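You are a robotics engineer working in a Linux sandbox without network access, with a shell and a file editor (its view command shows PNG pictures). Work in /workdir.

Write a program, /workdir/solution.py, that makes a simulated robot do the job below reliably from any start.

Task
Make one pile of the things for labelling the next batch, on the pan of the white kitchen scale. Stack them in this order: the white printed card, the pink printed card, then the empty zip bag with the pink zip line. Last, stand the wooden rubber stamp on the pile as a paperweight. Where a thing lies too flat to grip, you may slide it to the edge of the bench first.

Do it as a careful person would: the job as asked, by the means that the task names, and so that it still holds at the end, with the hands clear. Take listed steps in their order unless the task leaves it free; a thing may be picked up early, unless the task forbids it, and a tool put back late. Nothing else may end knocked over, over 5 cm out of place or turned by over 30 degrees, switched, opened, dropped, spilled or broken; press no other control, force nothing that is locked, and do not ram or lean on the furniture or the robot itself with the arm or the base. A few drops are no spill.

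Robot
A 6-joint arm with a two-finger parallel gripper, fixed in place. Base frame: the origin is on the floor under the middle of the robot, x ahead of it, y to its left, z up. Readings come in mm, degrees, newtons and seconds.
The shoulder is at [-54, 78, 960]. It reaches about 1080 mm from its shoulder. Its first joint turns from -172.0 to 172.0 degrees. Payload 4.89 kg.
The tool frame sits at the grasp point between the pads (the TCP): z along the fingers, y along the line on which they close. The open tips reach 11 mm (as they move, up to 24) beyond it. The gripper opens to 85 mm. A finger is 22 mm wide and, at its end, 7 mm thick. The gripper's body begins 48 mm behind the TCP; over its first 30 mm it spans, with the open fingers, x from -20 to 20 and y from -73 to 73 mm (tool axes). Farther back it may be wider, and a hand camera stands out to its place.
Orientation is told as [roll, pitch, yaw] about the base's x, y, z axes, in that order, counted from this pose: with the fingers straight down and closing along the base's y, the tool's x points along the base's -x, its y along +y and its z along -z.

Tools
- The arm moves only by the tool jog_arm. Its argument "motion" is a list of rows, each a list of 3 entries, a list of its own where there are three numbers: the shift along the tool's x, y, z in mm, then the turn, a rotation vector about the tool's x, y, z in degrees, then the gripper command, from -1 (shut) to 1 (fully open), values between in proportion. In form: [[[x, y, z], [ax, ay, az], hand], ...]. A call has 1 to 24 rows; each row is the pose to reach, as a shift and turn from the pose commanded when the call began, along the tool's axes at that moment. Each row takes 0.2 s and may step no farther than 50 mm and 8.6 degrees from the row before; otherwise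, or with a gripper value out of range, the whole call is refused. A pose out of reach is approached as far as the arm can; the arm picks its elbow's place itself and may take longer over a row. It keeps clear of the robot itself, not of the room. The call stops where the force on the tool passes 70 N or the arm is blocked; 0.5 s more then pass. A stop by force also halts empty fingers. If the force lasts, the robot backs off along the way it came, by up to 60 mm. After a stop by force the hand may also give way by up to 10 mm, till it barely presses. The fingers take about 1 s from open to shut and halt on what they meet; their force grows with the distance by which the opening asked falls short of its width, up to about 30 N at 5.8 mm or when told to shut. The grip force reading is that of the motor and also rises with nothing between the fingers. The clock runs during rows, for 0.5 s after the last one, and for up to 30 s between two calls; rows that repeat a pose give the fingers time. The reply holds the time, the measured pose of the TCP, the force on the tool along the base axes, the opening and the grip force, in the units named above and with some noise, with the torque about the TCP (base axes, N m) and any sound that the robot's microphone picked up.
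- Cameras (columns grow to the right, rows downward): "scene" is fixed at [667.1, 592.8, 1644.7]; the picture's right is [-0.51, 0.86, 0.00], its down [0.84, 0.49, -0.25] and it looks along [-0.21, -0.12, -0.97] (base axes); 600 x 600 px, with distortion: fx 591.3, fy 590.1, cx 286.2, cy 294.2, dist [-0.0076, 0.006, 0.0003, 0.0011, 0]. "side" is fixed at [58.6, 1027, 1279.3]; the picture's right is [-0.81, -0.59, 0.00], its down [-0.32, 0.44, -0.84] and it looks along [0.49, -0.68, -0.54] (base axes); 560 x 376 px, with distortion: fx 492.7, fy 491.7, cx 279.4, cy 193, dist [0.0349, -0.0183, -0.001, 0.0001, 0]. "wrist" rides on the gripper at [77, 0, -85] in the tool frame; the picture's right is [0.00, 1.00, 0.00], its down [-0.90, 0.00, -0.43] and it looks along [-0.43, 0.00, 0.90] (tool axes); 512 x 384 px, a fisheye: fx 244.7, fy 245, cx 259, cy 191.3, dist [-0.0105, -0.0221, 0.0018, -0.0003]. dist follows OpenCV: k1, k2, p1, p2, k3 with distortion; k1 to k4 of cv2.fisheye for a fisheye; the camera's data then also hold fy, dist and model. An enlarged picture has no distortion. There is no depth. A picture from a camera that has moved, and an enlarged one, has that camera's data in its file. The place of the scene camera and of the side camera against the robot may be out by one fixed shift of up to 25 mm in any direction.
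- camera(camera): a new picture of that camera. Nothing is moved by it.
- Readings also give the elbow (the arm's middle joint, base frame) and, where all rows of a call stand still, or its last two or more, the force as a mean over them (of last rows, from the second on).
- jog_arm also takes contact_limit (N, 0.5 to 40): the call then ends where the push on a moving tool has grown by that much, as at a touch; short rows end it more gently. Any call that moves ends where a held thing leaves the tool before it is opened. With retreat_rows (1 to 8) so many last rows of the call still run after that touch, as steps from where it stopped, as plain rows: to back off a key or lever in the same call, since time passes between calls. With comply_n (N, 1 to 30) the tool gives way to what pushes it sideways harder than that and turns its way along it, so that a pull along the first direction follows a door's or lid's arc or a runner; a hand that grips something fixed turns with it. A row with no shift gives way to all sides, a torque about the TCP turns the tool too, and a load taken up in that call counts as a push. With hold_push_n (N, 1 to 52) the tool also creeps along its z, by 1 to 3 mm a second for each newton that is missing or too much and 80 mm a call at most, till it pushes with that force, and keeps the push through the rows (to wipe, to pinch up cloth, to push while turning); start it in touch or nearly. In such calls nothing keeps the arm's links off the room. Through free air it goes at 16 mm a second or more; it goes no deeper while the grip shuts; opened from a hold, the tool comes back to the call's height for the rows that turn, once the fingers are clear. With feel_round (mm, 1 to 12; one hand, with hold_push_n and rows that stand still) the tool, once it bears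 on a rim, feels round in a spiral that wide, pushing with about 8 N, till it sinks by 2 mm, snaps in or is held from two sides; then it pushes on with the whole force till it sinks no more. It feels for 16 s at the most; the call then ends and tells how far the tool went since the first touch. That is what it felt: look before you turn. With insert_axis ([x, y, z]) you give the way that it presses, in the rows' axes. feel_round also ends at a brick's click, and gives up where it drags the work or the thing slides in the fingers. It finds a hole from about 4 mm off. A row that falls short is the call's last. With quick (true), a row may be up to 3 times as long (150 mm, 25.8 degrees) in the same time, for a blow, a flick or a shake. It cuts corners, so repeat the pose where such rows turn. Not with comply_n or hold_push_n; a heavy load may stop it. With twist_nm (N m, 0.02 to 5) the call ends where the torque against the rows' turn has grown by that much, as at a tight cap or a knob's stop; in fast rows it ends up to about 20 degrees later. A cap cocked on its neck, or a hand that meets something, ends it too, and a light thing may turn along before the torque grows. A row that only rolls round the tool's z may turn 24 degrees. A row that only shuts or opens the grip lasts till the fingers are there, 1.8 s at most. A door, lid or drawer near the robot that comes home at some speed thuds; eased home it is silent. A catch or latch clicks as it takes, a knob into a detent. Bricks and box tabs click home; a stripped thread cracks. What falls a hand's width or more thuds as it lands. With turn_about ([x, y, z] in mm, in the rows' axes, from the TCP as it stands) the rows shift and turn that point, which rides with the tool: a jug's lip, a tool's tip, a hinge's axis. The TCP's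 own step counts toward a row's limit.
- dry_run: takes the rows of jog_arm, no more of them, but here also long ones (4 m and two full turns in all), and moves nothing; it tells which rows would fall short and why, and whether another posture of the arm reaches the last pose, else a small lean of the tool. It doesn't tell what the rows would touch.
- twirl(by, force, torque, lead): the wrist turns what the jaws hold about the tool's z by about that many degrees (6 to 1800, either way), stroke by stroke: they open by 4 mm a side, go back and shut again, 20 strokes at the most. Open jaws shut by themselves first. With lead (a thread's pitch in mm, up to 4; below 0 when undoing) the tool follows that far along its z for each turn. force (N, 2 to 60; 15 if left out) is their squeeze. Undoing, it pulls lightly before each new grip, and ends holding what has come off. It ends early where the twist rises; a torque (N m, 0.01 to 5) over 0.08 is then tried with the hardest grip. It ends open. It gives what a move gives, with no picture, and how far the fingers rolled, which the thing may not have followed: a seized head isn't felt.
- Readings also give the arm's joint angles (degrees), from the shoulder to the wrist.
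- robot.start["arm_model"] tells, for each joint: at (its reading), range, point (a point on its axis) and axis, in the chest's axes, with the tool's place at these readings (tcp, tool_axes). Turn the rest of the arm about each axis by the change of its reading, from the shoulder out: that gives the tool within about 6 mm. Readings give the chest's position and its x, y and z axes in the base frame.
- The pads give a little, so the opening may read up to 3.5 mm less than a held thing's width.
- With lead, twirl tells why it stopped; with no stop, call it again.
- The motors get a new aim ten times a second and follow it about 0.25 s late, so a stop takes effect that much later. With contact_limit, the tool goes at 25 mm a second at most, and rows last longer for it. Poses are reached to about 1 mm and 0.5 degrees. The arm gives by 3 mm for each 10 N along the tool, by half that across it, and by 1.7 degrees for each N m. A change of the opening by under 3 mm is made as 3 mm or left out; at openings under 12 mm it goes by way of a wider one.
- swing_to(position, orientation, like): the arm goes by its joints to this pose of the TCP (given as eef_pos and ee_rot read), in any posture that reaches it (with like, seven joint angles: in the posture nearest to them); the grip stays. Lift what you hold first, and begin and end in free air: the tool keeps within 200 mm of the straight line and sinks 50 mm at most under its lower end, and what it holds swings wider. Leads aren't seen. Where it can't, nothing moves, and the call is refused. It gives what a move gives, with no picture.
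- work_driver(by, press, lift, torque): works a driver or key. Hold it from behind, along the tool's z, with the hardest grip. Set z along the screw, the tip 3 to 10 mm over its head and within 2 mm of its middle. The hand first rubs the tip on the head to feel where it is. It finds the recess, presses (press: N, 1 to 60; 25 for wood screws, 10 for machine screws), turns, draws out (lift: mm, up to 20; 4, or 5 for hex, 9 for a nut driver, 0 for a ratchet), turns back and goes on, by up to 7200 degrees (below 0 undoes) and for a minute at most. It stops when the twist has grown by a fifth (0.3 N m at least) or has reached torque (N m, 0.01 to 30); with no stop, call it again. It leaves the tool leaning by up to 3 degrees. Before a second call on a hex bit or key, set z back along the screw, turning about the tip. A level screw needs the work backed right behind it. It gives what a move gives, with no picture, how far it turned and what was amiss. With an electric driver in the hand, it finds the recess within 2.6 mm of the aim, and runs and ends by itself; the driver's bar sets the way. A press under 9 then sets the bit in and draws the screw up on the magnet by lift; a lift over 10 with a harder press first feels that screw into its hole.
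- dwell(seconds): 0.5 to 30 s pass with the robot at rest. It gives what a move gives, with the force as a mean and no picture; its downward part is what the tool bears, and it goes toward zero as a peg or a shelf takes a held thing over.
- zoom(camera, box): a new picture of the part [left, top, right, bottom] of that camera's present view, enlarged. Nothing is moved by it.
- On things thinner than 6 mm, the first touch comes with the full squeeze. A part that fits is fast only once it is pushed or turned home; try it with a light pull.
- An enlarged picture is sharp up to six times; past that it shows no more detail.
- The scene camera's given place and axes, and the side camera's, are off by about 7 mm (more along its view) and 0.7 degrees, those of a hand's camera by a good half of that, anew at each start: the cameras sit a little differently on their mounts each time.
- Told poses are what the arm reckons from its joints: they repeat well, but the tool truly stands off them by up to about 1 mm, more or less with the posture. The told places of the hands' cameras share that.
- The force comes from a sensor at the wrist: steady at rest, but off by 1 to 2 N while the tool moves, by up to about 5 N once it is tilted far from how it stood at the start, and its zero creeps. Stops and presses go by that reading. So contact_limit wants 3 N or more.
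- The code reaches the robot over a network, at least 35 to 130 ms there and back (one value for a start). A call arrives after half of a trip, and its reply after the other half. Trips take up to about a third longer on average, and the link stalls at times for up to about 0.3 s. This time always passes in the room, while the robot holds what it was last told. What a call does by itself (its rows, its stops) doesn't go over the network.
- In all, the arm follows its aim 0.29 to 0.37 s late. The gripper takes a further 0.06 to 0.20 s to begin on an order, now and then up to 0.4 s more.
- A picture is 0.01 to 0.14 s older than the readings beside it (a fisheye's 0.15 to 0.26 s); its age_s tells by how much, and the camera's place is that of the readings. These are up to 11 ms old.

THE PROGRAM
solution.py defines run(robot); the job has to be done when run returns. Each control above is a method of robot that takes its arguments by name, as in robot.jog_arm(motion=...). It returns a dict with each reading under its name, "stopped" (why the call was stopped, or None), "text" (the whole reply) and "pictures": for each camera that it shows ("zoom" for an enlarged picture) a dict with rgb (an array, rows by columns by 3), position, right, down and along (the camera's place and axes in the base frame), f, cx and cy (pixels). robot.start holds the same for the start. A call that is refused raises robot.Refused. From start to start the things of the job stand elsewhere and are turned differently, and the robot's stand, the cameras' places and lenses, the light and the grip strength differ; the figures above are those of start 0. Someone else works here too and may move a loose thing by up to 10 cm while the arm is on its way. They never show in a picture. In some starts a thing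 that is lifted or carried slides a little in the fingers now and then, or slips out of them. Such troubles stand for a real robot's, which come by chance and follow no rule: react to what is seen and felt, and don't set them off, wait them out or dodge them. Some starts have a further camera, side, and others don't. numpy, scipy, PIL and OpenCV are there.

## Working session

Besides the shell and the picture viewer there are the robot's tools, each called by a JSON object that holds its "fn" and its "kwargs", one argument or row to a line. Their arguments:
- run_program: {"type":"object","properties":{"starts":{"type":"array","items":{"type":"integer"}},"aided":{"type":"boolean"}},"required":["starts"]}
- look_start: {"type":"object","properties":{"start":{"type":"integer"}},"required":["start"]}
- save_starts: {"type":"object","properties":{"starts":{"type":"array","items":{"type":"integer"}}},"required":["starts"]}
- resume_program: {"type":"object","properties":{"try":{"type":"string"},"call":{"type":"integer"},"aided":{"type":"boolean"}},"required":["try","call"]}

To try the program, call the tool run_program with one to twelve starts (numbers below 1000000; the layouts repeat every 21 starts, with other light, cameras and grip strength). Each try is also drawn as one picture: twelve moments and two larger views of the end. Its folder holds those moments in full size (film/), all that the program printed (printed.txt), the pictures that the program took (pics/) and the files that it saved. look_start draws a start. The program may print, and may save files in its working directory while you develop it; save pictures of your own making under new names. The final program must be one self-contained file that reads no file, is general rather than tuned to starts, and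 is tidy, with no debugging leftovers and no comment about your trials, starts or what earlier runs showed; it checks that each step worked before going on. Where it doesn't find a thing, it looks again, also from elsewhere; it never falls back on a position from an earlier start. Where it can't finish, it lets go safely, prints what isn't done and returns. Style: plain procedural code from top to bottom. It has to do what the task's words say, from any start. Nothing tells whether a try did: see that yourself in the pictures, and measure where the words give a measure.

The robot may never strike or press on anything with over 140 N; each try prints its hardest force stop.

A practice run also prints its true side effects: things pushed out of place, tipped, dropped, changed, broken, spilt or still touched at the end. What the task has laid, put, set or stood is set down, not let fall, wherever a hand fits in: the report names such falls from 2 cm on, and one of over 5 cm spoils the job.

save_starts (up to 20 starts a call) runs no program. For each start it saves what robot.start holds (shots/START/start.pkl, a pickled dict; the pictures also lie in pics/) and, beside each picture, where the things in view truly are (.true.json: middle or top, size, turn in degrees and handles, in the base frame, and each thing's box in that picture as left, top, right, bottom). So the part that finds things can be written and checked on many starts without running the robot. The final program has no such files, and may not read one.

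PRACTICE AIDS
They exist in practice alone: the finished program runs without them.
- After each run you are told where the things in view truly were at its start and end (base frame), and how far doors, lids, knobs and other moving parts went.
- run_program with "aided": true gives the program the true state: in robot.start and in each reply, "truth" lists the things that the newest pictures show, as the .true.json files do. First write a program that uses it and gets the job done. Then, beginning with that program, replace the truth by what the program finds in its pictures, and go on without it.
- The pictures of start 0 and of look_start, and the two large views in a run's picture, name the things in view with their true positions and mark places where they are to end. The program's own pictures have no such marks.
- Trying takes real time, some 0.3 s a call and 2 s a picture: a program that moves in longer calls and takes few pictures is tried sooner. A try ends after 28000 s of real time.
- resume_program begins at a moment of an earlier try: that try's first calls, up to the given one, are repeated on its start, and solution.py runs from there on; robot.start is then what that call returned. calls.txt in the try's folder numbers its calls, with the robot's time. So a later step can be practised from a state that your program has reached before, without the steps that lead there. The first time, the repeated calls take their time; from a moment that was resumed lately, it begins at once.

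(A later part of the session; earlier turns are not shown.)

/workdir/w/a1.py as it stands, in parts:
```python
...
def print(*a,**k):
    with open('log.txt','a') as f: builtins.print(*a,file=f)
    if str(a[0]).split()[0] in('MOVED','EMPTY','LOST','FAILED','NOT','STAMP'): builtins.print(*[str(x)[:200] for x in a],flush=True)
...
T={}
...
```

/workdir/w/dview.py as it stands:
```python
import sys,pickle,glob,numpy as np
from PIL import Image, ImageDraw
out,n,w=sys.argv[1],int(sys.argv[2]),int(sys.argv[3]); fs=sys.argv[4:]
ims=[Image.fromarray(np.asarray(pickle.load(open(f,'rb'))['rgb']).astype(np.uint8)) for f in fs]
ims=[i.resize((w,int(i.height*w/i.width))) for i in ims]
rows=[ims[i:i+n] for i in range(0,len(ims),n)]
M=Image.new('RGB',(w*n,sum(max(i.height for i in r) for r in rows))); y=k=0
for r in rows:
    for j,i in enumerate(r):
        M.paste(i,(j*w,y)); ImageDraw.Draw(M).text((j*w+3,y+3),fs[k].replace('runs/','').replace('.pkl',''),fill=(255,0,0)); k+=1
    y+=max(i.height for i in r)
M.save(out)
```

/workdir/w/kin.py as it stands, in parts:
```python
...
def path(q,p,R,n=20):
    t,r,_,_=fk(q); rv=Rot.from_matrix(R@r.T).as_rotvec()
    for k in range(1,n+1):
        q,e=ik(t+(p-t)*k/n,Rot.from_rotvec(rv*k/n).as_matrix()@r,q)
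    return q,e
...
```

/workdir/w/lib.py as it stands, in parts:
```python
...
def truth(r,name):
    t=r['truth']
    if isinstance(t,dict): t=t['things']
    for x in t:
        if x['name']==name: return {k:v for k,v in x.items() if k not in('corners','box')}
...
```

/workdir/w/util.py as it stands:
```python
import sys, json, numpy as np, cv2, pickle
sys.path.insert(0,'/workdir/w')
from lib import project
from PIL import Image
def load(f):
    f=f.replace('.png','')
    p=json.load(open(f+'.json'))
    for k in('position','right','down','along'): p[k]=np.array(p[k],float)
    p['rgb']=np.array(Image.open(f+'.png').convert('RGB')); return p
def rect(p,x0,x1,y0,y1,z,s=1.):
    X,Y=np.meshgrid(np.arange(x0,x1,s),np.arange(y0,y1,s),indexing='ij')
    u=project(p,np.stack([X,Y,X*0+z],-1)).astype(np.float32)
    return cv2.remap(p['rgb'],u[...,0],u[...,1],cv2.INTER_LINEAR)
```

View /workdir/w/m.png

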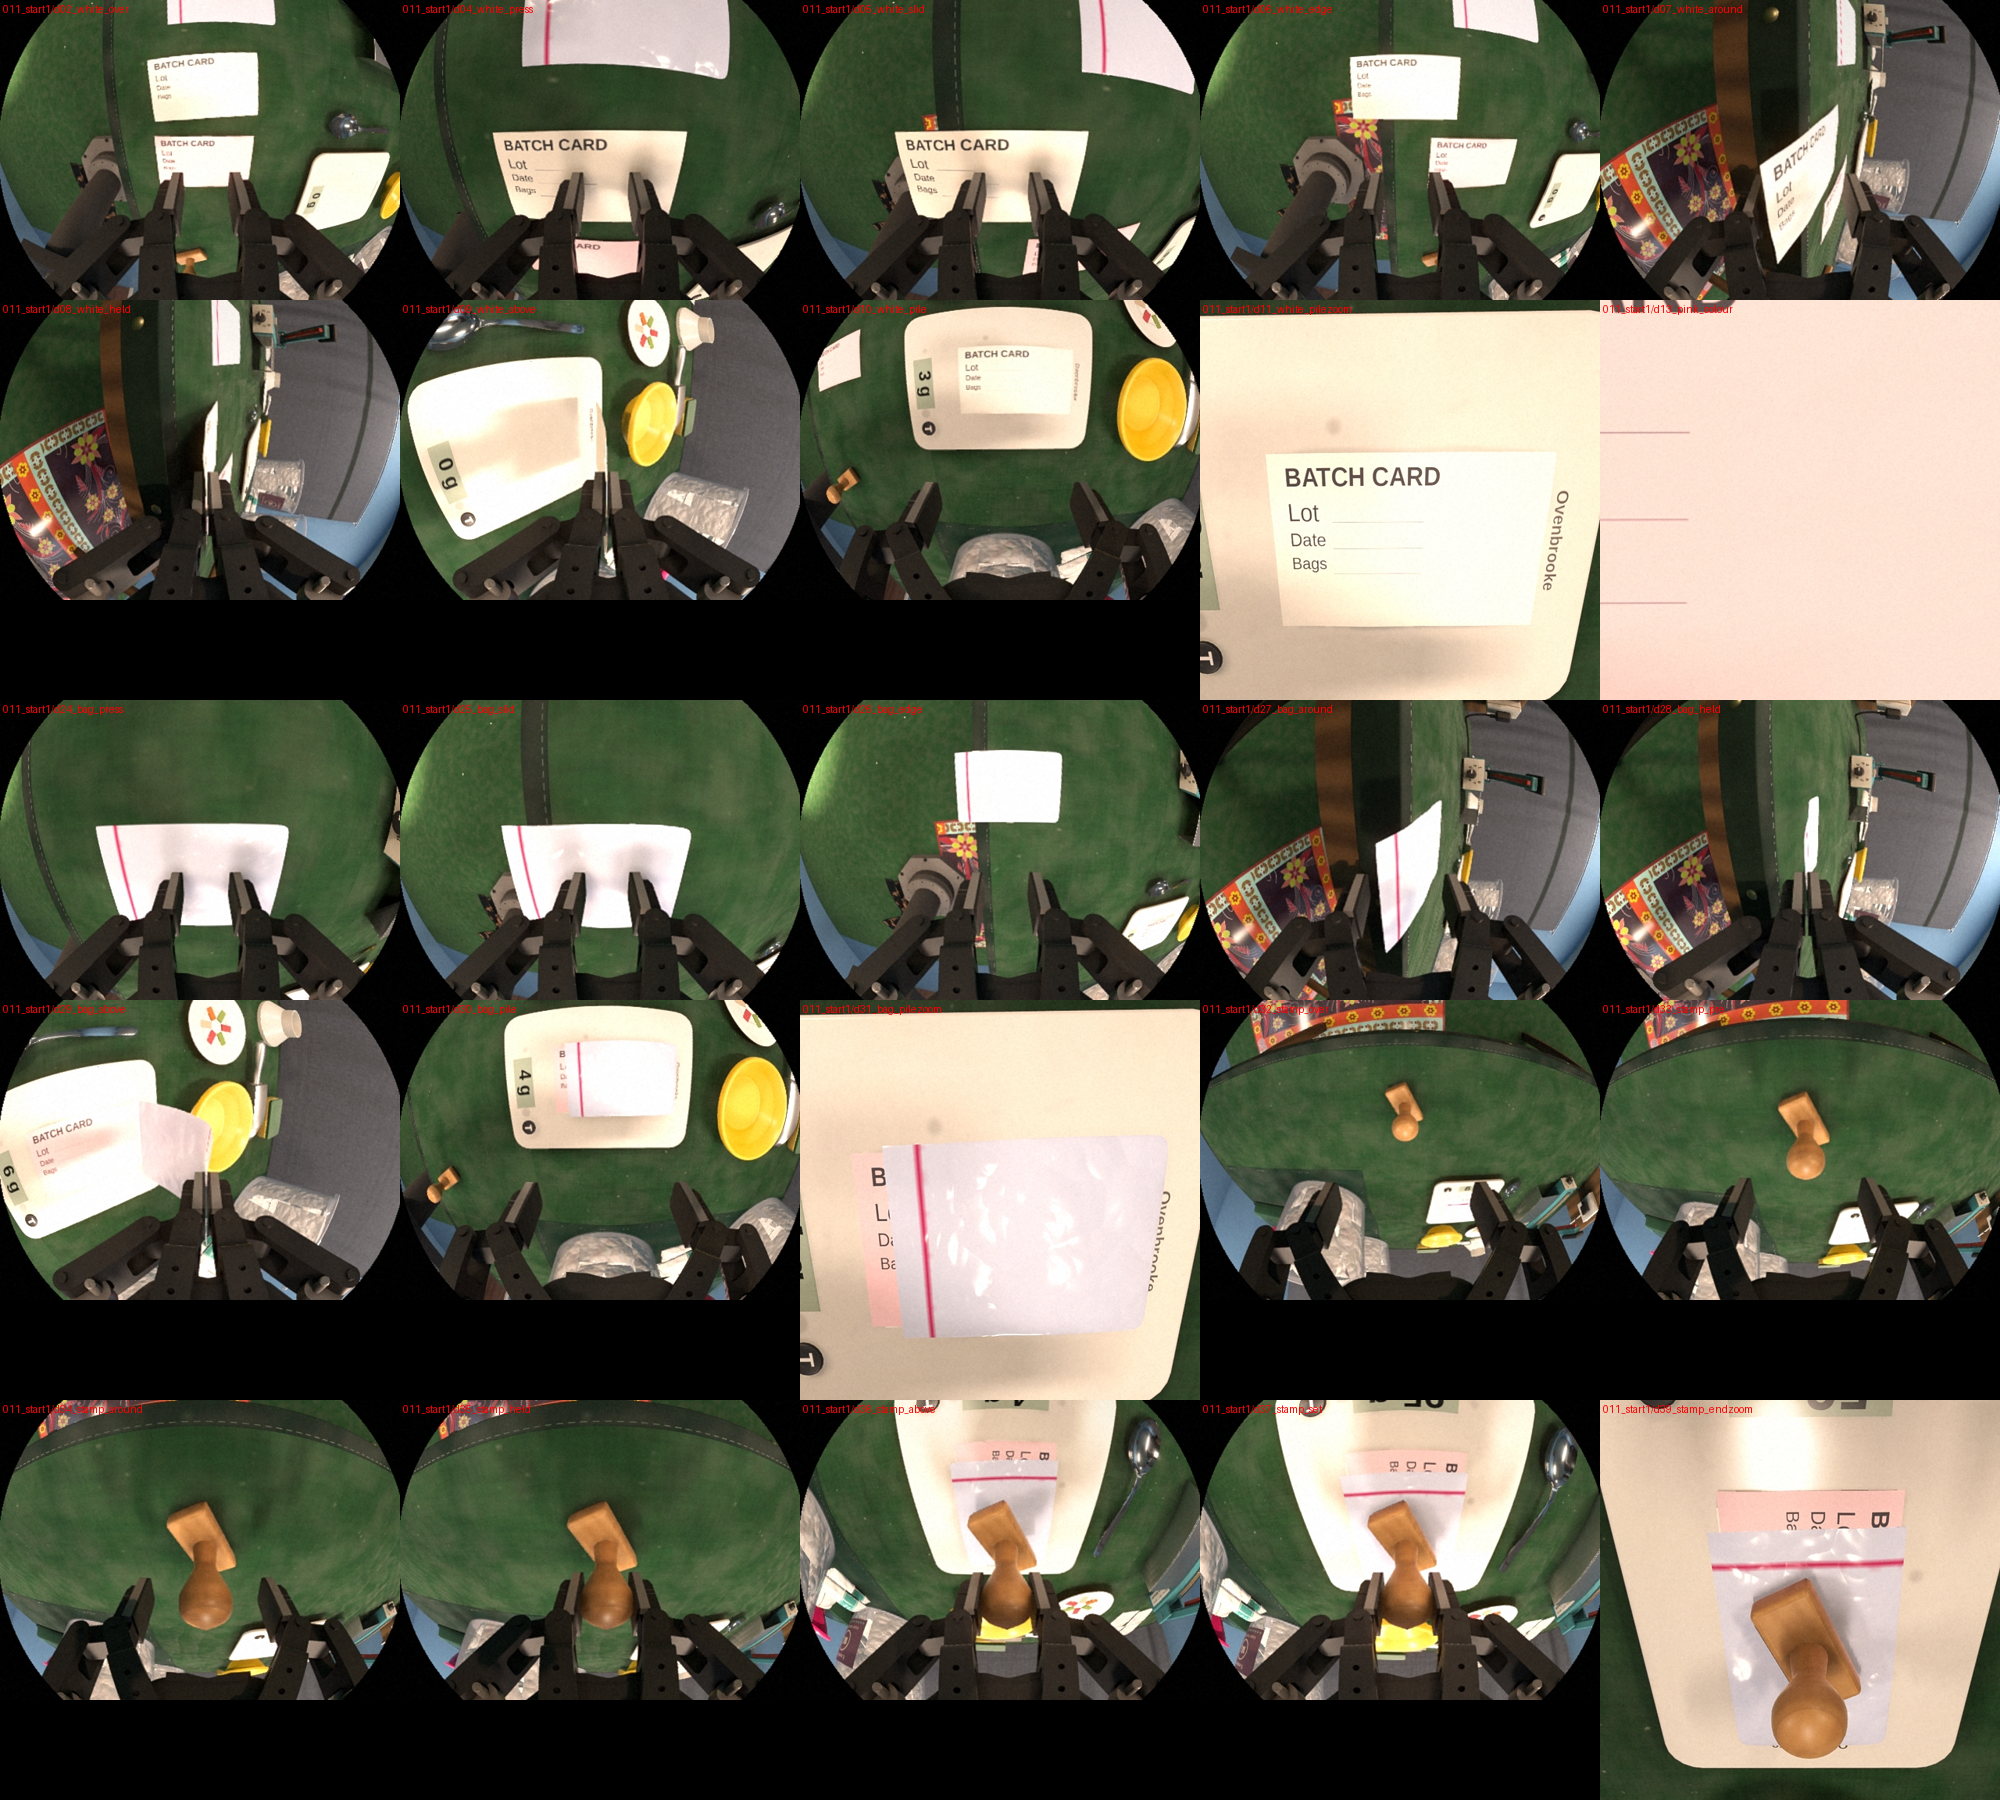

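```bash
cd /workdir
cat > w/data.py <<'EOF'
import pickle,glob,numpy as np
RUNS=['runs/011_start1','runs/011_start2']+['runs/012_start%d'%i for i in range(3,15)]
def get(run,tag):
    p=pickle.load(open(glob.glob('/workdir/'+run+'/d*_'+tag+'.pkl')[0],'rb'))
    for k in('position','right','down','along'): p[k]=np.array(p[k],float)
    return p
NAMES={'white':'spare white card','pink':'batch card','bag':'large zip bag'}
def tpose(p,key):
    oc=np.array(p['truth'][NAMES[key]]['own_corners'],float); a,b=oc[1]-oc[0]+oc[2]-oc[3],oc[2]-oc[1]+oc[3]-oc[0]
    d=a if np.linalg.norm(a)>np.linalg.norm(b) else b
    return oc.mean(0),(np.degrees(np.arctan2(d[1],d[0]))+90)%180-90
EOF
python3 - <<'EOF'
import sys; sys.path.insert(0,'w')
from data import *
for r in RUNS:
    print(r[-7:],[np.median(get(r,k+'_colour')['rgb'].reshape(-1,3),0).astype(int).tolist() for k in NAMES], get(r,'survey').get('age_s'))
p=get(RUNS[0],'survey'); print({k:(v if k not in('rgb','truth') else type(v)) for k,v in p.items()}, p['rgb'].dtype)
p=get(RUNS[0],'pink_colour'); print({k:(v if k not in('rgb','truth') else type(v)) for k,v in p.items()})
EOF
python3 w/dview.py w/m.png 7 280 $(for t in white_pilezoom pink_pilezoom bag_pilezoom; do for r in runs/011_start1 runs/011_start2 runs/012_start{3,4,5,6,7,8,9,10,11,12,13,14}; do ls $r/d*_$t.pkl; done; done)
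```

```text
_start1 [[255, 255, 234], [255, 227, 211], [207, 191, 190]] 0.162
_start2 [[230, 218, 197], [214, 174, 168], [158, 156, 162]] 0.229
_start3 [[189, 190, 192], [225, 193, 208], [145, 153, 177]] 0.23
_start4 [[242, 244, 236], [227, 197, 201], [175, 185, 202]] 0.193
_start5 [[217, 204, 190], [228, 184, 183], [151, 149, 160]] 0.245
_start6 [[221, 207, 183], [223, 179, 169], [183, 178, 179]] 0.188
_start7 [[248, 233, 223], [242, 196, 199], [189, 185, 203]] 0.224
_start8 [[217, 217, 197], [211, 182, 175], [157, 163, 169]] 0.194
_start9 [[236, 213, 187], [255, 226, 215], [200, 189, 191]] 0.162
start10 [[202, 193, 181], [191, 156, 156], [151, 150, 161]] 0.184
start11 [[224, 213, 189], [255, 239, 230], [188, 187, 190]] 0.159
start12 [[222, 217, 205], [219, 186, 186], [141, 145, 156]] 0.215
start13 [[255, 249, 234], [246, 209, 205], [194, 192, 202]] 0.221
start14 [[255, 252, 243], [255, 220, 224], [186, 184, 201]] 0.2
{'position': array([ 503.4,  500.4, 1104.6]), 'right': array([-5.0e-04,  1.0e+00, -1.2e-03]), 'down': array([0.9039, 0.001 , 0.4277]), 'along': array([ 4.277e-01, -9.000e-04, -9.039e-01]), 'f': 244.7, 'cx': 259.0, 'cy': 191.3, 'fy': 245.0, 'dist': array([-0.0105, -0.0221,  0.0018, -0.0003]), 'model': 'fisheye', 'age_s': 0.162, 'rgb': <class 'numpy.ndarray'>, 'truth': <class 'dict'>, 'eef_pos': [580.0, 500.3, 1020.0], 'ee_rot': [-0.1, 0.1, 0.0], 'opening': 85.2} uint8
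{'position': array([539.2, 485.8, 944.8]), 'right': array([1.    , 0.0027, 0.0025]), 'down': array([ 0.0014, -0.901 ,  0.4339]), 'along': array([ 0.0034, -0.4338, -0.901 ]), 'f': 1910.0, 'cx': 22.5, 'cy': 939.4, 'age_s': 0.152, 'rgb': <class 'numpy.ndarray'>, 'truth': <class 'dict'>, 'eef_pos': [539.1, 409.0, 860.2], 'ee_rot': [0.3, -0.2, -89.9], 'opening': 30.0}
```

View /workdir/w/m.png

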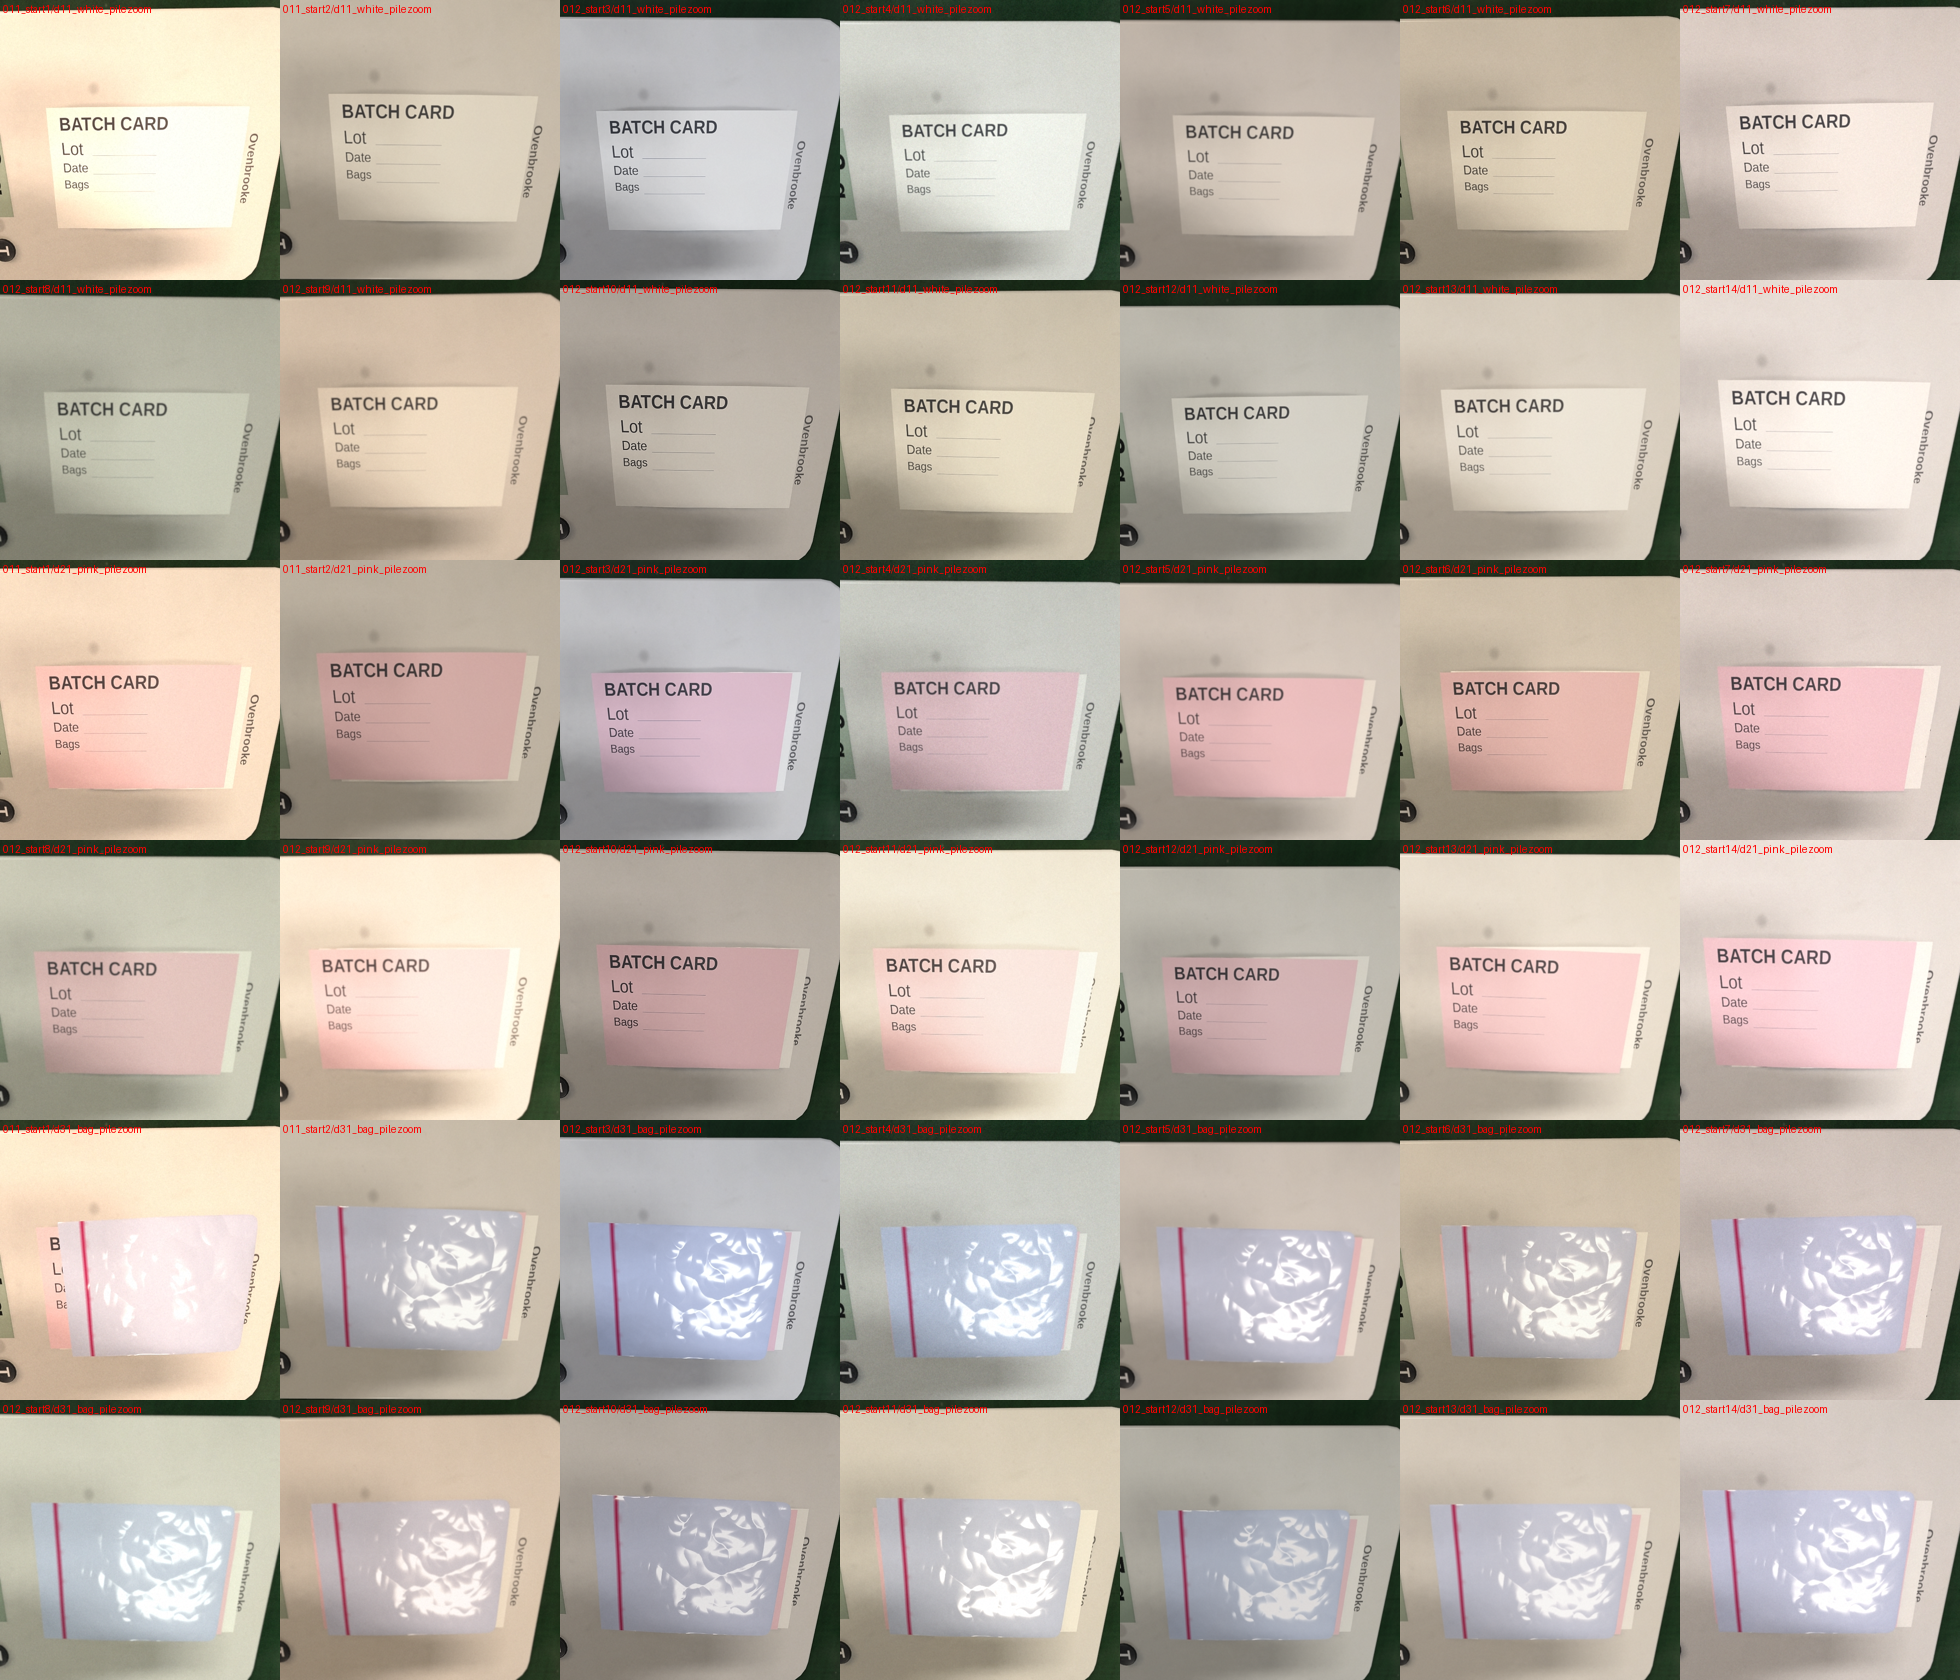

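```bash
cd /workdir && cat > w/v1.py <<'EOF'
import cv2
import numpy as np
from scipy.optimize import least_squares, minimize
from scipy.spatial.transform import Rotation
UP=np.array([0,0,1.])
def heading(yaw):
    return np.array([np.cos(np.radians(yaw)), np.sin(np.radians(yaw)), 0.0])
def project(pic, points):
    offset = np.asarray(points, float) - pic["position"]
    x, y, z = offset @ pic["right"], offset @ pic["down"], offset @ pic["along"]
    k = np.append(pic.get("dist", []), np.zeros(5))
    radius = np.hypot(x, y) + 1e-9
    if pic.get("model") == "fisheye":
        t = np.arctan2(radius, z)
        gain = t * (1 + k[0] * t**2 + k[1] * t**4 + k[2] * t**6 + k[3] * t**8) / radius
    else:
        z = np.maximum(z, 1e-3)
        t = np.minimum(radius / z, 1.5)
        gain = (1 + k[0] * t**2 + k[1] * t**4) / z
    return np.stack([pic["cx"] + pic["f"] * x * gain, pic["cy"] + pic.get("fy", pic["f"]) * y * gain], -1)
def grid(centre, reach, step, yaw=0.0):
    rx, ry = np.broadcast_to(reach, 2)
    u = step * np.arange(-int(rx / step), int(rx / step) + 1)
    v = step * np.arange(-int(ry / step), int(ry / step) + 1)
    return centre + u[:, None, None] * heading(yaw) + v[None, :, None] * heading(yaw + 90)
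def sample(pic, layer, points):
    pixels = project(pic, points).astype(np.float32)
    return cv2.remap(layer, pixels[..., 0], pixels[..., 1], cv2.INTER_LINEAR, borderValue=0)
def colours(pic):
    return cv2.GaussianBlur(pic["rgb"].astype(np.float32), (0, 0), 0.7)
def greenness(pic):
    r, g, b = cv2.split(colours(pic))
    return (g - (r + b) / 2) / (g + 10)
def paleness(pic):
    rgb = colours(pic)
    level = rgb.min(2)
    green = greenness(pic) > 0.2
    cloth = np.median(level[green]) if green.any() else 40.0
    white = max(np.percentile(level, 99), cloth + 80)
    pale = np.clip(((level - cloth) / (white - cloth) - 0.4) / 0.2, -1, 1)
    if pic.get("model") == "fisheye":
        rows, cols = np.indices(level.shape)
        hand = (rows > pic["cy"] + 20) & ~green & (pale < 0.5)
        pale[hand | (np.hypot(rows - pic["cy"], cols - pic["cx"]) > pic["f"])] = 0
    return pale.astype(np.float32)
def outline_kernel(size, yaw, step, width):
    reach = np.hypot(size[0], size[1]) / 2 + 3 * width
    points = grid(np.zeros(3), reach, step, -yaw)
    q = np.abs(points[..., :2]) - np.array(size[:2]) / 2 + size[2]
    outside = np.linalg.norm(np.maximum(q, 0), axis=-1) + np.minimum(q.max(-1), 0) - size[2]
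    kernel = -outside * np.exp(-0.5 * (outside / width) ** 2)
    return (kernel / np.abs(kernel).sum()).astype(np.float32)
def scan(pic, layer, kernels, centre, reach, step):
    margin = next(iter(kernels.values())).shape[0] // 2
    points = grid(centre, (int(reach / step) + margin + 0.5) * step, step)
    chart = sample(pic, layer, points)
    scores = np.array([cv2.matchTemplate(chart, k, cv2.TM_CCORR) for k in kernels.values()])
    return points[margin:-margin, margin:-margin], scores.max(0), np.array(list(kernels))[scores.argmax(0)]
def rim(size, count=40):
    t = np.linspace(-1, 1, count)
    a, b, r = size[0] / 2, size[1] / 2, size[2] + 3
    pts = [np.c_[t * (a - r), 0 * t + s * b, 0 * t, 0 * t + s] for s in (-1, 1)]
    pts += [np.c_[0 * t + s * a, t * (b - r), 0 * t + s, 0 * t] for s in (-1, 1)]
    pts = np.vstack(pts)
    return pts[:, :2], pts[:, 2:]
def refine(pic, layer, size, centre, yaw):
    points, normals = rim(size)
    d = np.array([-5,-4,-3,-2,-1,1,2,3,4,5.])
    w = -d * np.exp(-0.5 * (d / 2.5) ** 2); w /= np.abs(w).sum()
    local = points[:, None] + d[:, None] * normals[:, None]
    def misfit(x):
        world = centre + [x[0], x[1], 0] + local @ np.array([heading(yaw + x[2]), heading(yaw + x[2] + 90)])
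        return -np.mean(sample(pic, layer, world) @ w)
    best = minimize(misfit, np.zeros(3), method="Nelder-Mead", options=dict(initial_simplex=np.vstack([np.zeros(3), 2 * np.eye(3)]), xatol=0.05, fatol=1e-3))
    return centre + [best.x[0], best.x[1], 0], yaw + best.x[2], -best.fun
def outlines(pic, size, centre, reach, yaws, least=0.5, step=3):
    layer = paleness(pic)
    kernels = {y: outline_kernel(size, y, step, 4.0) for y in yaws}
    points, score, turn = scan(pic, layer, kernels, centre, reach, step)
    found = []
    while score.max() > least * 0.7:
        at = np.unravel_index(score.argmax(), score.shape)
        fit = refine(pic, layer, size, points[at], turn[at])
        if fit[2] > least: found.append(fit)
        score[np.linalg.norm(points - points[at], axis=-1) < 0.8 * size[1]] = 0
    return found
CARD=(127,76,0); BAG=(125,85,0); SCALE=(220,170,15)
EOF
cat > w/t1.py <<'EOF'
import sys,time; sys.path.insert(0,'w')
from data import *; from v1 import *
np.set_printoptions(precision=1,suppress=True,linewidth=220)
def one(p,size,c,yaw,z):
    c=np.array([c[0],c[1],z]); f=outlines(p,size,c,21,yaw+np.arange(-8,9,4),0.2)
    if not f: return np.array([99,99,99,0])
    return np.r_[(f[0][0]-c)[:2],f[0][1]-yaw,f[0][2]*10]
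for tag,key in [('survey','white'),('survey','bag'),('white_over','white'),('white_press','white'),('white_edge','white'),('bag_press','bag'),('bag_edge','bag'),('survey','s'),('white_above','s'),('bag_above','s'),('white_pile','s'),('stamp_above','s'),('stamp_end','s')]:
    E=[]
    for r in RUNS:
        p=get(r,tag)
        if key=='s': E.append(one(p,SCALE,np.array(p['truth']['kitchen scale pan']['top'])-[18,0,0],0,738))
        else: E.append(one(p,BAG if key=='bag' else CARD,*tpose(p,key),721))
    E=np.array(E); print(tag,key); print(E.T)
EOF
time python3 w/t1.py
```

```text
survey white
[[-1.9 -7.   1.3  1.2  5.6  1.9  0.2  2.6  0.8 -1.5 -1.8  3.3  4.7 -4.5]
 [ 4.   2.4 -2.5  2.4  5.   3.2  3.7 -2.  -1.9 -1.5  1.7  1.1  0.8 -2.6]
 [ 0.2 -0.6 -0.2 -0.4 -0.   0.2 -0.2 -0.5  0.  -0.7  0.1 -0.   0.  -0.1]
 [ 8.5  7.8  8.9  8.9  7.5  9.2  7.4  6.6  7.8  9.3  7.2  9.2  7.8  6.1]]
survey bag
[[-2.5 -6.3  1.1  1.   5.4  0.9 -0.1  3.3  0.  -0.5 -1.9  2.4  4.7 -4.9]
 [ 4.6  3.6 -2.7  1.5  5.4  3.   5.6 -0.9 -1.6 -1.9  3.2 -0.5  1.8 -0.7]
 [-0.  -0.7 -0.3 -0.4 -0.2  0.3 -0.3 -0.5  0.2 -1.  -0.2 -0.2 -0.1 -0.3]
 [ 8.4  7.6  9.1  9.   7.1  9.   7.2  6.8  7.3  9.3  6.6  9.2  7.6  6.4]]
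white_over white
[[ 1.8  2.1 -3.7  2.9  3.7  2.2  1.6 -0.9 -3.  -1.5  1.2  2.2 -1.  -0.3]
 [ 1.3  7.  -1.2 -1.9 -4.4 -0.8  0.7 -3.1 -0.3  1.6  0.3 -4.  -1.5  3.7]
 [-0.  -0.4 -0.4 -0.4 -0.1  0.2 -0.4 -0.5  0.1 -0.7 -0.1 -0.4 -0.3 -0.5]
 [ 9.2  7.8  9.8  9.8  8.5  9.8  7.4  7.   9.4  9.8  8.3  9.8  8.7  5.6]]
white_press white
[[ 2.3 -2.2 -3.5  3.3  4.3  2.3  3.8  2.7 -2.8 -2.   0.9  3.5 -1.1  1.6]
 [ 0.3  5.6 -2.4 -0.1 -5.4  0.9 -0.6 -4.   0.   1.2 -1.7 -2.1 -3.4  1.1]
 [-0.1 -0.8 -0.1 -0.2  0.2 -0.   0.5  0.4 -0.2 -0.6  0.5  0.5 -0.1 -0.2]
 [ 6.9  5.1  8.3  7.4  6.7  8.   5.1  5.1  7.9  8.2  5.9  7.1  6.2  5. ]]
white_edge white
[[ 3.1  2.4 -2.4  3.5  3.1  2.4  1.3  0.2 -2.5 -0.6  1.6  3.2 -0.8 -1.5]
 [ 1.   6.6 -1.9 -2.2 -5.9 -1.6 -1.1 -2.7 -0.5  1.7  0.5 -4.3 -2.5  3.1]
 [ 0.2 -0.6 -0.4 -0.2  0.1 -0.2 -0.3 -1.   0.  -1.   0.3 -0.2 -0.3 -0.2]
 [ 9.4  8.7  9.4  9.4  8.9  9.5  7.8  7.8  9.5  9.6  8.5  9.4  8.2  6. ]]
bag_press bag
[[  2.7   5.1  -3.4   3.6   3.9   2.5   3.8   2.6  -3.3  -1.7   0.6   3.3  -1.5 -10.4]
 [  0.    5.9  -2.7  -0.4  -6.    0.7  -1.3  -4.   -0.    0.9  -1.8  -2.4  -3.5   0.5]
 [ -0.1  -0.6  -0.4  -0.4  -0.2   0.1  -0.2  -0.1  -0.1  -1.   -0.1  -0.1  -0.2  -0.7]
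 [  6.5   4.9   7.8   7.    6.5   7.7   5.    5.    7.6   7.8   5.8   6.7   6.2   4.7]]
bag_edge bag
[[ 3.2  3.4 -2.9  4.4  4.   2.5  1.7  0.3 -2.5 -0.8  1.   3.4  0.7 -2. ]
 [ 1.1  6.4 -1.1 -2.3 -4.4 -1.1 -0.2 -3.4 -0.6  0.8  0.  -3.8 -3.4  3.4]
 [ 0.2 -0.3 -0.3 -0.3  0.1  0.3  0.  -0.5  0.1 -0.7  0.5  0.4 -0.5 -0.2]
 [ 9.4  9.1  9.5  8.9  9.3  9.4  8.6  8.2  9.4  9.3  9.   8.6  8.7  6.3]]
survey s
[[-2.3 -7.1 -1.9 -2.8  4.9  1.5  0.1  2.6 -0.8 -5.2 -1.6  0.3  3.7 -3.5]
 [ 5.1  0.2 -1.9  3.6  5.1  5.7  3.  -3.5  0.1 -3.3  2.2  3.8  0.4 -5. ]
 [ 0.6  0.   0.4  0.1  0.6  0.5  0.3  0.5  0.4 -0.6  0.7  0.5  0.8 -0.1]
 [ 5.3  5.   6.   6.   4.8  5.6  5.   4.4  5.1  6.6  5.7  5.7  4.8  4.9]]
white_above s
[[ 0.8 -1.3 -2.3  4.6  2.8  3.   2.1 -2.  -3.  -2.  -0.3  5.7 -1.1 -6.1]
 [-0.3  6.  -1.9 -2.  -6.5 -1.4 -0.7 -3.  -0.5  2.9 -1.4 -4.8 -2.6  3. ]
 [ 0.2 -0.7 -0.1 -0.   0.   0.   1.3 -0.1 -0.  -0.7  0.3  0.3 -0.2  0.3]
 [ 6.2  5.4  6.5  7.9  5.9  7.5  5.6  7.2  7.1  7.3  7.8  7.8  8.5  6.3]]
bag_above s
[[ 2.4  1.2 -3.3  4.4  5.6  2.8  0.1 -0.8 -3.5 -2.6 -2.2  4.8  0.3 -5.3]
 [-0.9  4.6 -1.3 -2.  -6.3 -0.9 -1.4 -3.4 -0.2  3.7 -2.  -5.1 -2.9  2.5]
 [ 0.8  0.6 -0.5  0.1  1.9  0.3  0.5  0.3 -0.6 -0.8  0.5  0.1  0.3  1.1]
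 [ 4.3  4.   4.3  4.8  3.7  4.8  4.2  4.3  4.2  4.3  4.4  4.8  4.6  4. ]]
white_pile s
[[ 2.6  1.7 -4.5  3.   3.3  1.8  0.8 -0.6 -2.7 -0.2  0.5  2.7 -1.  -0.1]
 [ 1.2  6.5 -1.9 -1.9 -3.6 -1.8  0.1 -3.5 -0.5  1.6  0.1 -4.1 -1.4  5.4]
 [ 0.3 -0.5 -0.1 -0.2 -0.   0.1 -0.1 -0.5  0.2 -0.7 -0.1 -0.  -0.1 -0.3]
 [ 9.8  8.3  9.5  6.6  9.4  8.1  6.9  7.4  8.9  9.5  8.4  6.4  9.4  4.9]]
stamp_above s
[[-2.  -6.7  0.7 -2.3  8.6 -1.5  2.6  8.9  0.2 -3.7  1.5  1.5  6.4  0.7]
 [ 2.9  2.  -2.9  3.1  3.7  2.4  2.3 -0.1 -3.2 -1.5 -0.1  2.8 -0.2 -0.1]
 [ 0.3 -0.4  0.1 -0.4  0.3  0.7 -0.   0.4  0.2 -0.8  0.3  0.   0.1 -0.2]
 [ 6.1  5.5  5.9  4.4  4.2  4.6  4.4  3.5  5.5  5.6  5.3  4.5  5.   3.4]]
stamp_end s
[[-1.7 -8.9  0.2  0.1  4.1  1.1 -1.4  2.6  0.9 -2.6 -2.1  3.3  2.8 -7.1]
 [ 3.4  0.9 -3.9  3.8  2.8  2.6  1.7 -2.3 -2.8 -1.1 -0.   1.8 -0.7 -4. ]
 [ 0.3 -0.4 -0.  -0.2 -0.   0.2 -0.  -0.3  0.3 -0.6  0.3  0.1 -0.  -0.2]
 [ 9.5  9.6  9.6  8.8  8.6  9.5  7.8  6.5  9.5  9.2  9.2  8.3  7.8  5.8]]
real	0m6.919s
user	0m5.761s
sys	0m1.031s
```

```bash
cd /workdir && python3 - <<'EOF'
s=open('w/v1.py').read()
a=s.index('def refine'); b=s.index('def outlines')
s=s[:a]+'''def refine(pic, layer, size, centre, yaw):
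    points, normals = rim(size)
    d = np.array([-5,-4,-3,-2,-1,1,2,3,4,5.])
    w = -d * np.exp(-0.5 * (d / 2.5) ** 2); w /= np.abs(w).sum()
    def misfit(x):
        local = points[:, None] + (d + 3*np.tanh(x[3]/3))[:, None] * normals[:, None]
        world = centre + [x[0], x[1], 0] + local @ np.array([heading(yaw + x[2]), heading(yaw + x[2] + 90)])
        return -np.mean(sample(pic, layer, world) @ w)
    best = minimize(misfit, np.zeros(4), method="Nelder-Mead", options=dict(initial_simplex=np.vstack([np.zeros(4), 2 * np.eye(4)]), xatol=0.02, fatol=1e-4))
    return centre + [best.x[0], best.x[1], 0], yaw + best.x[2], -best.fun, best.x[3]
'''+s[b:]+'''
def remounted(pic, mount):
    axes = np.c_[pic["right"], pic["down"], pic["along"]]
    turned = axes @ Rotation.from_rotvec(mount[3:], degrees=True).as_matrix()
    return dict(pic, position=pic["position"] + axes @ mount[:3], right=turned[:, 0], down=turned[:, 1], along=turned[:, 2])
def resighted(pic, mount, points):
    fixed = remounted(pic, mount)
    rays = (points - pic["position"]) @ np.c_[pic["right"], pic["down"], pic["along"]] @ np.array([fixed["right"], fixed["down"], fixed["along"]])
    return fixed["position"] + rays * ((points[:, 2] - fixed["position"][2]) / rays[:, 2])[:, None]
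def calibrate(tracks):
    def residuals(m):
        out=[m[:3]/3.0, m[3:]/0.4]
        for track in tracks:
            seen=np.array([resighted(p,m,pts) for p,pts in track])
            out.append(((seen-seen.mean(0))[...,:2]/0.5).ravel())
        return np.concatenate(out)
    r=least_squares(residuals,np.zeros(6),loss='soft_l1')
    return r.x, np.abs(r.fun[6:]).max()*.5
'''
open('w/v1.py','w').write(s)
EOF
cat > w/t2.py <<'EOF'
import sys,time,json; sys.path.insert(0,'w')
from data import *; from v1 import *
from util import load
np.set_printoptions(precision=1,suppress=True,linewidth=220)
def fit(p,key,T):
    if key=='s': c=np.array(T['kitchen scale pan']['top'])-[18,0,0]; yaw=0; size=SCALE
    else:
        c,yaw=tpose({'truth':T},key); c[2]=721.5; size=BAG if key=='bag' else CARD
    f=outlines(p,size,c,21,yaw+np.arange(-8,9,4),0.2)
    return (f[0] if f else None),c
M={}
for i in range(1,13):
    run='runs/010_start%d'%i; T=json.load(open(run+'/truth.json'))
    ps=[load(f) for f in sorted(glob.glob(run+'/pics/*_wrist.png'))[1:4]]
    m=np.zeros(6); tracks=[]
    for key in ['white','pink','bag']:
        tr=[]
        for p in ps:
            f,c=fit(p,key,T)
            if f and f[2]>0.75: tr.append((p,f[0]+np.array([[-25],[25]])*heading(f[1])))
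        tracks.append(tr)
    m,res=calibrate(tracks); M[i]=m
    print(i,[len(t) for t in tracks],m[:3],np.round(m[3:]*10),'res %.1f'%res)
pickle.dump(M,open('w/mounts.pkl','wb'))
for tag,key in [('survey','white'),('survey','bag'),('white_over','white'),('white_press','white'),('white_edge','white'),('bag_press','bag'),('bag_edge','bag'),('survey','s'),('white_above','s'),('bag_above','s'),('white_pile','s'),('stamp_above','s'),('stamp_end','s')]:
    E=[]
    for i,r in enumerate(RUNS[:12]):
        p=remounted(get(r,tag),M[i+1]); f,c=fit(p,key,p['truth'])
        E.append(np.r_[(f[0]-c)[:2],f[2]*10,f[3]])
    E=np.array(E); print(tag,key); print(E.T)
EOF
time python3 w/t2.py
```

```text
1 [3, 3, 3] [-2.4 -0.5  2.4] [-2. -1.  0.] res 0.4
2 [3, 3, 3] [-2.   4.6  5.7] [-2.  2.  0.] res 0.4
3 [3, 3, 2] [ 5.  -1.2  0.5] [-0. -6. -4.] res 0.6
4 [3, 3, 3] [-2.7  0.4 -4. ] [ 0. -0. -0.] res 0.4
5 [3, 3, 2] [-2.1 -4.3  0.9] [ 1. -3.  0.] res 0.2
6 [3, 3, 3] [-1.5  0.7 -1.2] [ 4. -3. -5.] res 0.3
7 [3, 3, 2] [ 0.7 -1.   2.6] [-0. -4. -1.] res 0.4
8 [3, 3, 2] [ 3.7 -4.5  4.7] [-2. -5. -2.] res 0.3
9 [3, 3, 2] [ 3.4 -0.7  0.2] [ 1. -1. -1.] res 0.3
10 [3, 3, 3] [2.4 1.3 0.3] [-2. -0. -4.] res 0.4
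11 [3, 3, 3] [ 2.6 -2.   4.2] [-4. -7. -2.] res 0.4
12 [3, 3, 3] [-3.2 -2.9 -6.9] [-2.  1.  2.] res 0.5
survey white
[[-0.3  0.6  0.3 -0.2  1.2 -1.3  0.3  1.5 -0.3  0.8  0.7  0.1]
 [ 0.5  1.1 -2.3  0.1  0.6 -1.3  1.3 -3.1  0.3 -0.1 -1.1 -0.2]
 [ 9.5  9.4  9.5  9.4  9.4  9.5  9.5  9.3  9.2  9.6  9.4  9.4]
 [ 0.8  1.2  0.6  1.3  1.3  0.5  1.3  1.2  1.4  0.6  1.1  1.2]]
survey bag
[[-1.1  1.1 -0.5 -0.3  0.8 -3.1  0.1  1.5 -1.3  0.9  0.  -0.2]
 [ 0.2  1.5 -3.8  0.  -0.3 -1.9  1.6 -4.8  0.1 -0.8 -1.8 -0.1]
 [ 9.3  9.3  9.4  9.2  9.2  9.3  9.4  9.   9.   9.4  9.3  9.2]
 [ 0.7  1.3 -0.1  1.   1.3  0.4  1.2  0.7  1.7  0.3  1.1  0.9]]
white_over white
[[-1.   0.8 -1.4  0.1  0.4 -1.   0.7  0.6 -0.2  0.4  0.8 -0.4]
 [ 0.3 -0.  -0.2 -0.7 -0.1  0.7  0.9 -0.9  0.7 -0.4 -0.6  0. ]
 [ 9.9  9.9  9.9  9.8  9.8  9.9  9.9  9.8  9.8  9.9  9.8  9.9]
 [ 0.3  0.8  0.1  0.6  0.5  0.3  1.2  0.4  0.5  0.3  0.3  0.8]]
white_press white
[[ 0.   0.8 -0.1  0.3  1.2 -0.   0.2  1.7  0.2  0.5  1.2  0.3]
 [ 0.5 -0.6 -0.5 -0.7 -0.3  1.1 -0.7  0.3  1.6 -0.6  0.  -0.3]
 [ 8.2  7.9  8.4  8.   8.2  8.1  8.3  8.3  7.9  8.2  8.4  8.2]
 [ 0.2  1.4 -0.3  0.6  0.1  0.2  1.6  0.1 -0.2  0.3 -0.   1.1]]
white_edge white
[[ 0.3  1.  -0.1  0.8 -0.1 -1.   0.1  1.4  0.3  1.1  1.3  0.8]
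 [ 0.2 -0.4 -1.1 -1.1 -1.6 -0.1 -1.  -0.6  0.3 -0.3 -0.4 -0.4]
 [ 9.6  9.7  9.6  9.6  9.5  9.7  9.5  9.4  9.5  9.6  9.6  9.6]
 [-0.1  0.3  0.2  0.5  0.2 -0.2  0.8  0.   0.1  0.1  0.1  0.8]]
bag_press bag
[[ 0.1  1.1  0.1  0.5  1.3  0.1  0.2  1.8 -0.2  0.7  1.3  0.1]
 [ 0.2 -0.7 -0.7 -0.9 -0.7  1.2 -1.2  0.3  1.4 -0.8 -0.1 -0.3]
 [ 7.8  7.6  7.8  7.7  8.   7.8  8.   8.   7.7  7.8  8.   7.8]
 [ 0.4  1.2 -0.3  0.6 -0.  -0.   1.6 -0.1 -0.2  0.2 -0.1  1.1]]
bag_edge bag
[[ 0.3  2.1 -0.7  1.7  0.7 -0.8  0.8  1.6  0.2  0.9  0.8  1.3]
 [ 0.2 -0.5 -0.2 -1.2 -0.   0.4 -0.3 -1.3  0.4 -1.  -0.7  0.2]
 [ 9.2  9.7  9.4  9.5  9.3  9.6  9.6  9.3  9.4  9.5  9.5  9.5]
 [-0.6  0.  -0.4  0.  -0.3 -0.3  0.4 -0.2 -0.1 -0.5 -0.4  0.1]]
survey s
[[-0.6  0.2 -1.6 -1.3 -0.5  0.3  0.4  0.4 -2.1 -0.8  0.2  0.4]
 [ 2.  -0.6 -1.2 -0.3  0.5  2.   0.5 -3.7  2.4 -1.  -0.3 -0.8]
 [ 5.8  5.9  6.1  5.9  5.3  6.2  5.7  5.7  5.4  6.6  6.3  5.6]
 [ 1.3  1.9  0.6  1.4  0.9  1.3  1.8  2.2  0.8  0.9  1.8  1.7]]
white_above s
[[-0.5 -0.4 -0.1  0.2  1.5 -0.2 -0.3  1.2  0.6 -0.   0.5  0.6]
 [-0.2 -0.7 -1.7 -0.8 -1.5 -0.5 -0.8 -0.9 -0.1 -0.3 -1.9 -0.5]
 [ 7.6  7.2  8.6  7.9  7.6  7.6  8.   8.1  8.1  8.7  8.4  7.9]
 [-0.1  0.3 -0.9  0.1 -0.2  0.   1.2  0.1 -0.5 -0.2 -0.1  0.4]]
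bag_above s
[[-0.6 -0.3  0.7 -0.3  0.7 -1.4 -1.1  1.8  0.3  0.1 -1.  -0. ]
 [-0.5 -1.2 -2.2 -0.9 -0.7 -0.5 -0.7 -1.1 -0.3 -0.2 -2.1 -0.5]
 [ 4.8  4.7  4.8  4.8  4.6  4.8  4.6  4.7  4.5  4.7  4.8  4.8]
 [-0.1  0.4 -0.3  0.3  0.4  0.2  0.6  0.4 -0.3 -0.2  0.6  0.6]]
white_pile s
[[-0.1  0.5 -2.5  0.1  0.1 -2.  -0.6  0.4  0.   1.4  0.   0.4]
 [ 0.  -0.8 -1.  -0.5  0.8 -0.3 -0.1 -1.8  0.5 -0.5 -1.  -0.1]
 [ 9.9  9.5  9.8  9.7  9.8  9.8  9.8  9.7  9.4  9.8  9.8  9.7]
 [-0.9 -0.3 -1.  -0.4 -0.6 -0.9  0.8 -1.  -1.1 -0.5 -0.7 -0. ]]
stamp_above s
[[-1.1  0.4 -0.3 -0.7  0.2 -1.7 -0.6  1.9 -0.4  0.2  0.3  0. ]
 [ 0.2  0.7 -0.3  0.5  0.6 -0.8  1.2 -0.3 -0.3  0.3  0.2  0.3]
 [ 6.1  5.6  5.9  5.9  5.9  5.8  6.   5.9  5.7  6.1  6.1  6. ]
 [-1.1  0.2 -1.1 -0.4 -0.1 -1.5  0.6 -1.  -1.1 -0.5 -0.9 -0.2]]
stamp_end s
[[-0.2 -0.9 -0.7 -1.2 -0.7 -1.2 -1.1  1.4 -0.4  0.  -0.5 -1. ]
 [ 0.4 -0.2 -2.3  0.9 -0.6 -1.2  0.5 -1.5 -0.2  0.5 -0.8 -0.4]
 [ 9.7  9.7  9.6  9.6  9.6  9.7  9.7  9.5  9.5  9.7  9.6  9.6]
 [ 0.   0.1 -0.6  0.1 -0.5 -0.6  0.6 -0.2 -0.1 -0.2 -0.5  0.1]]
real	0m10.802s
user	0m9.995s
sys	0m0.944s
```

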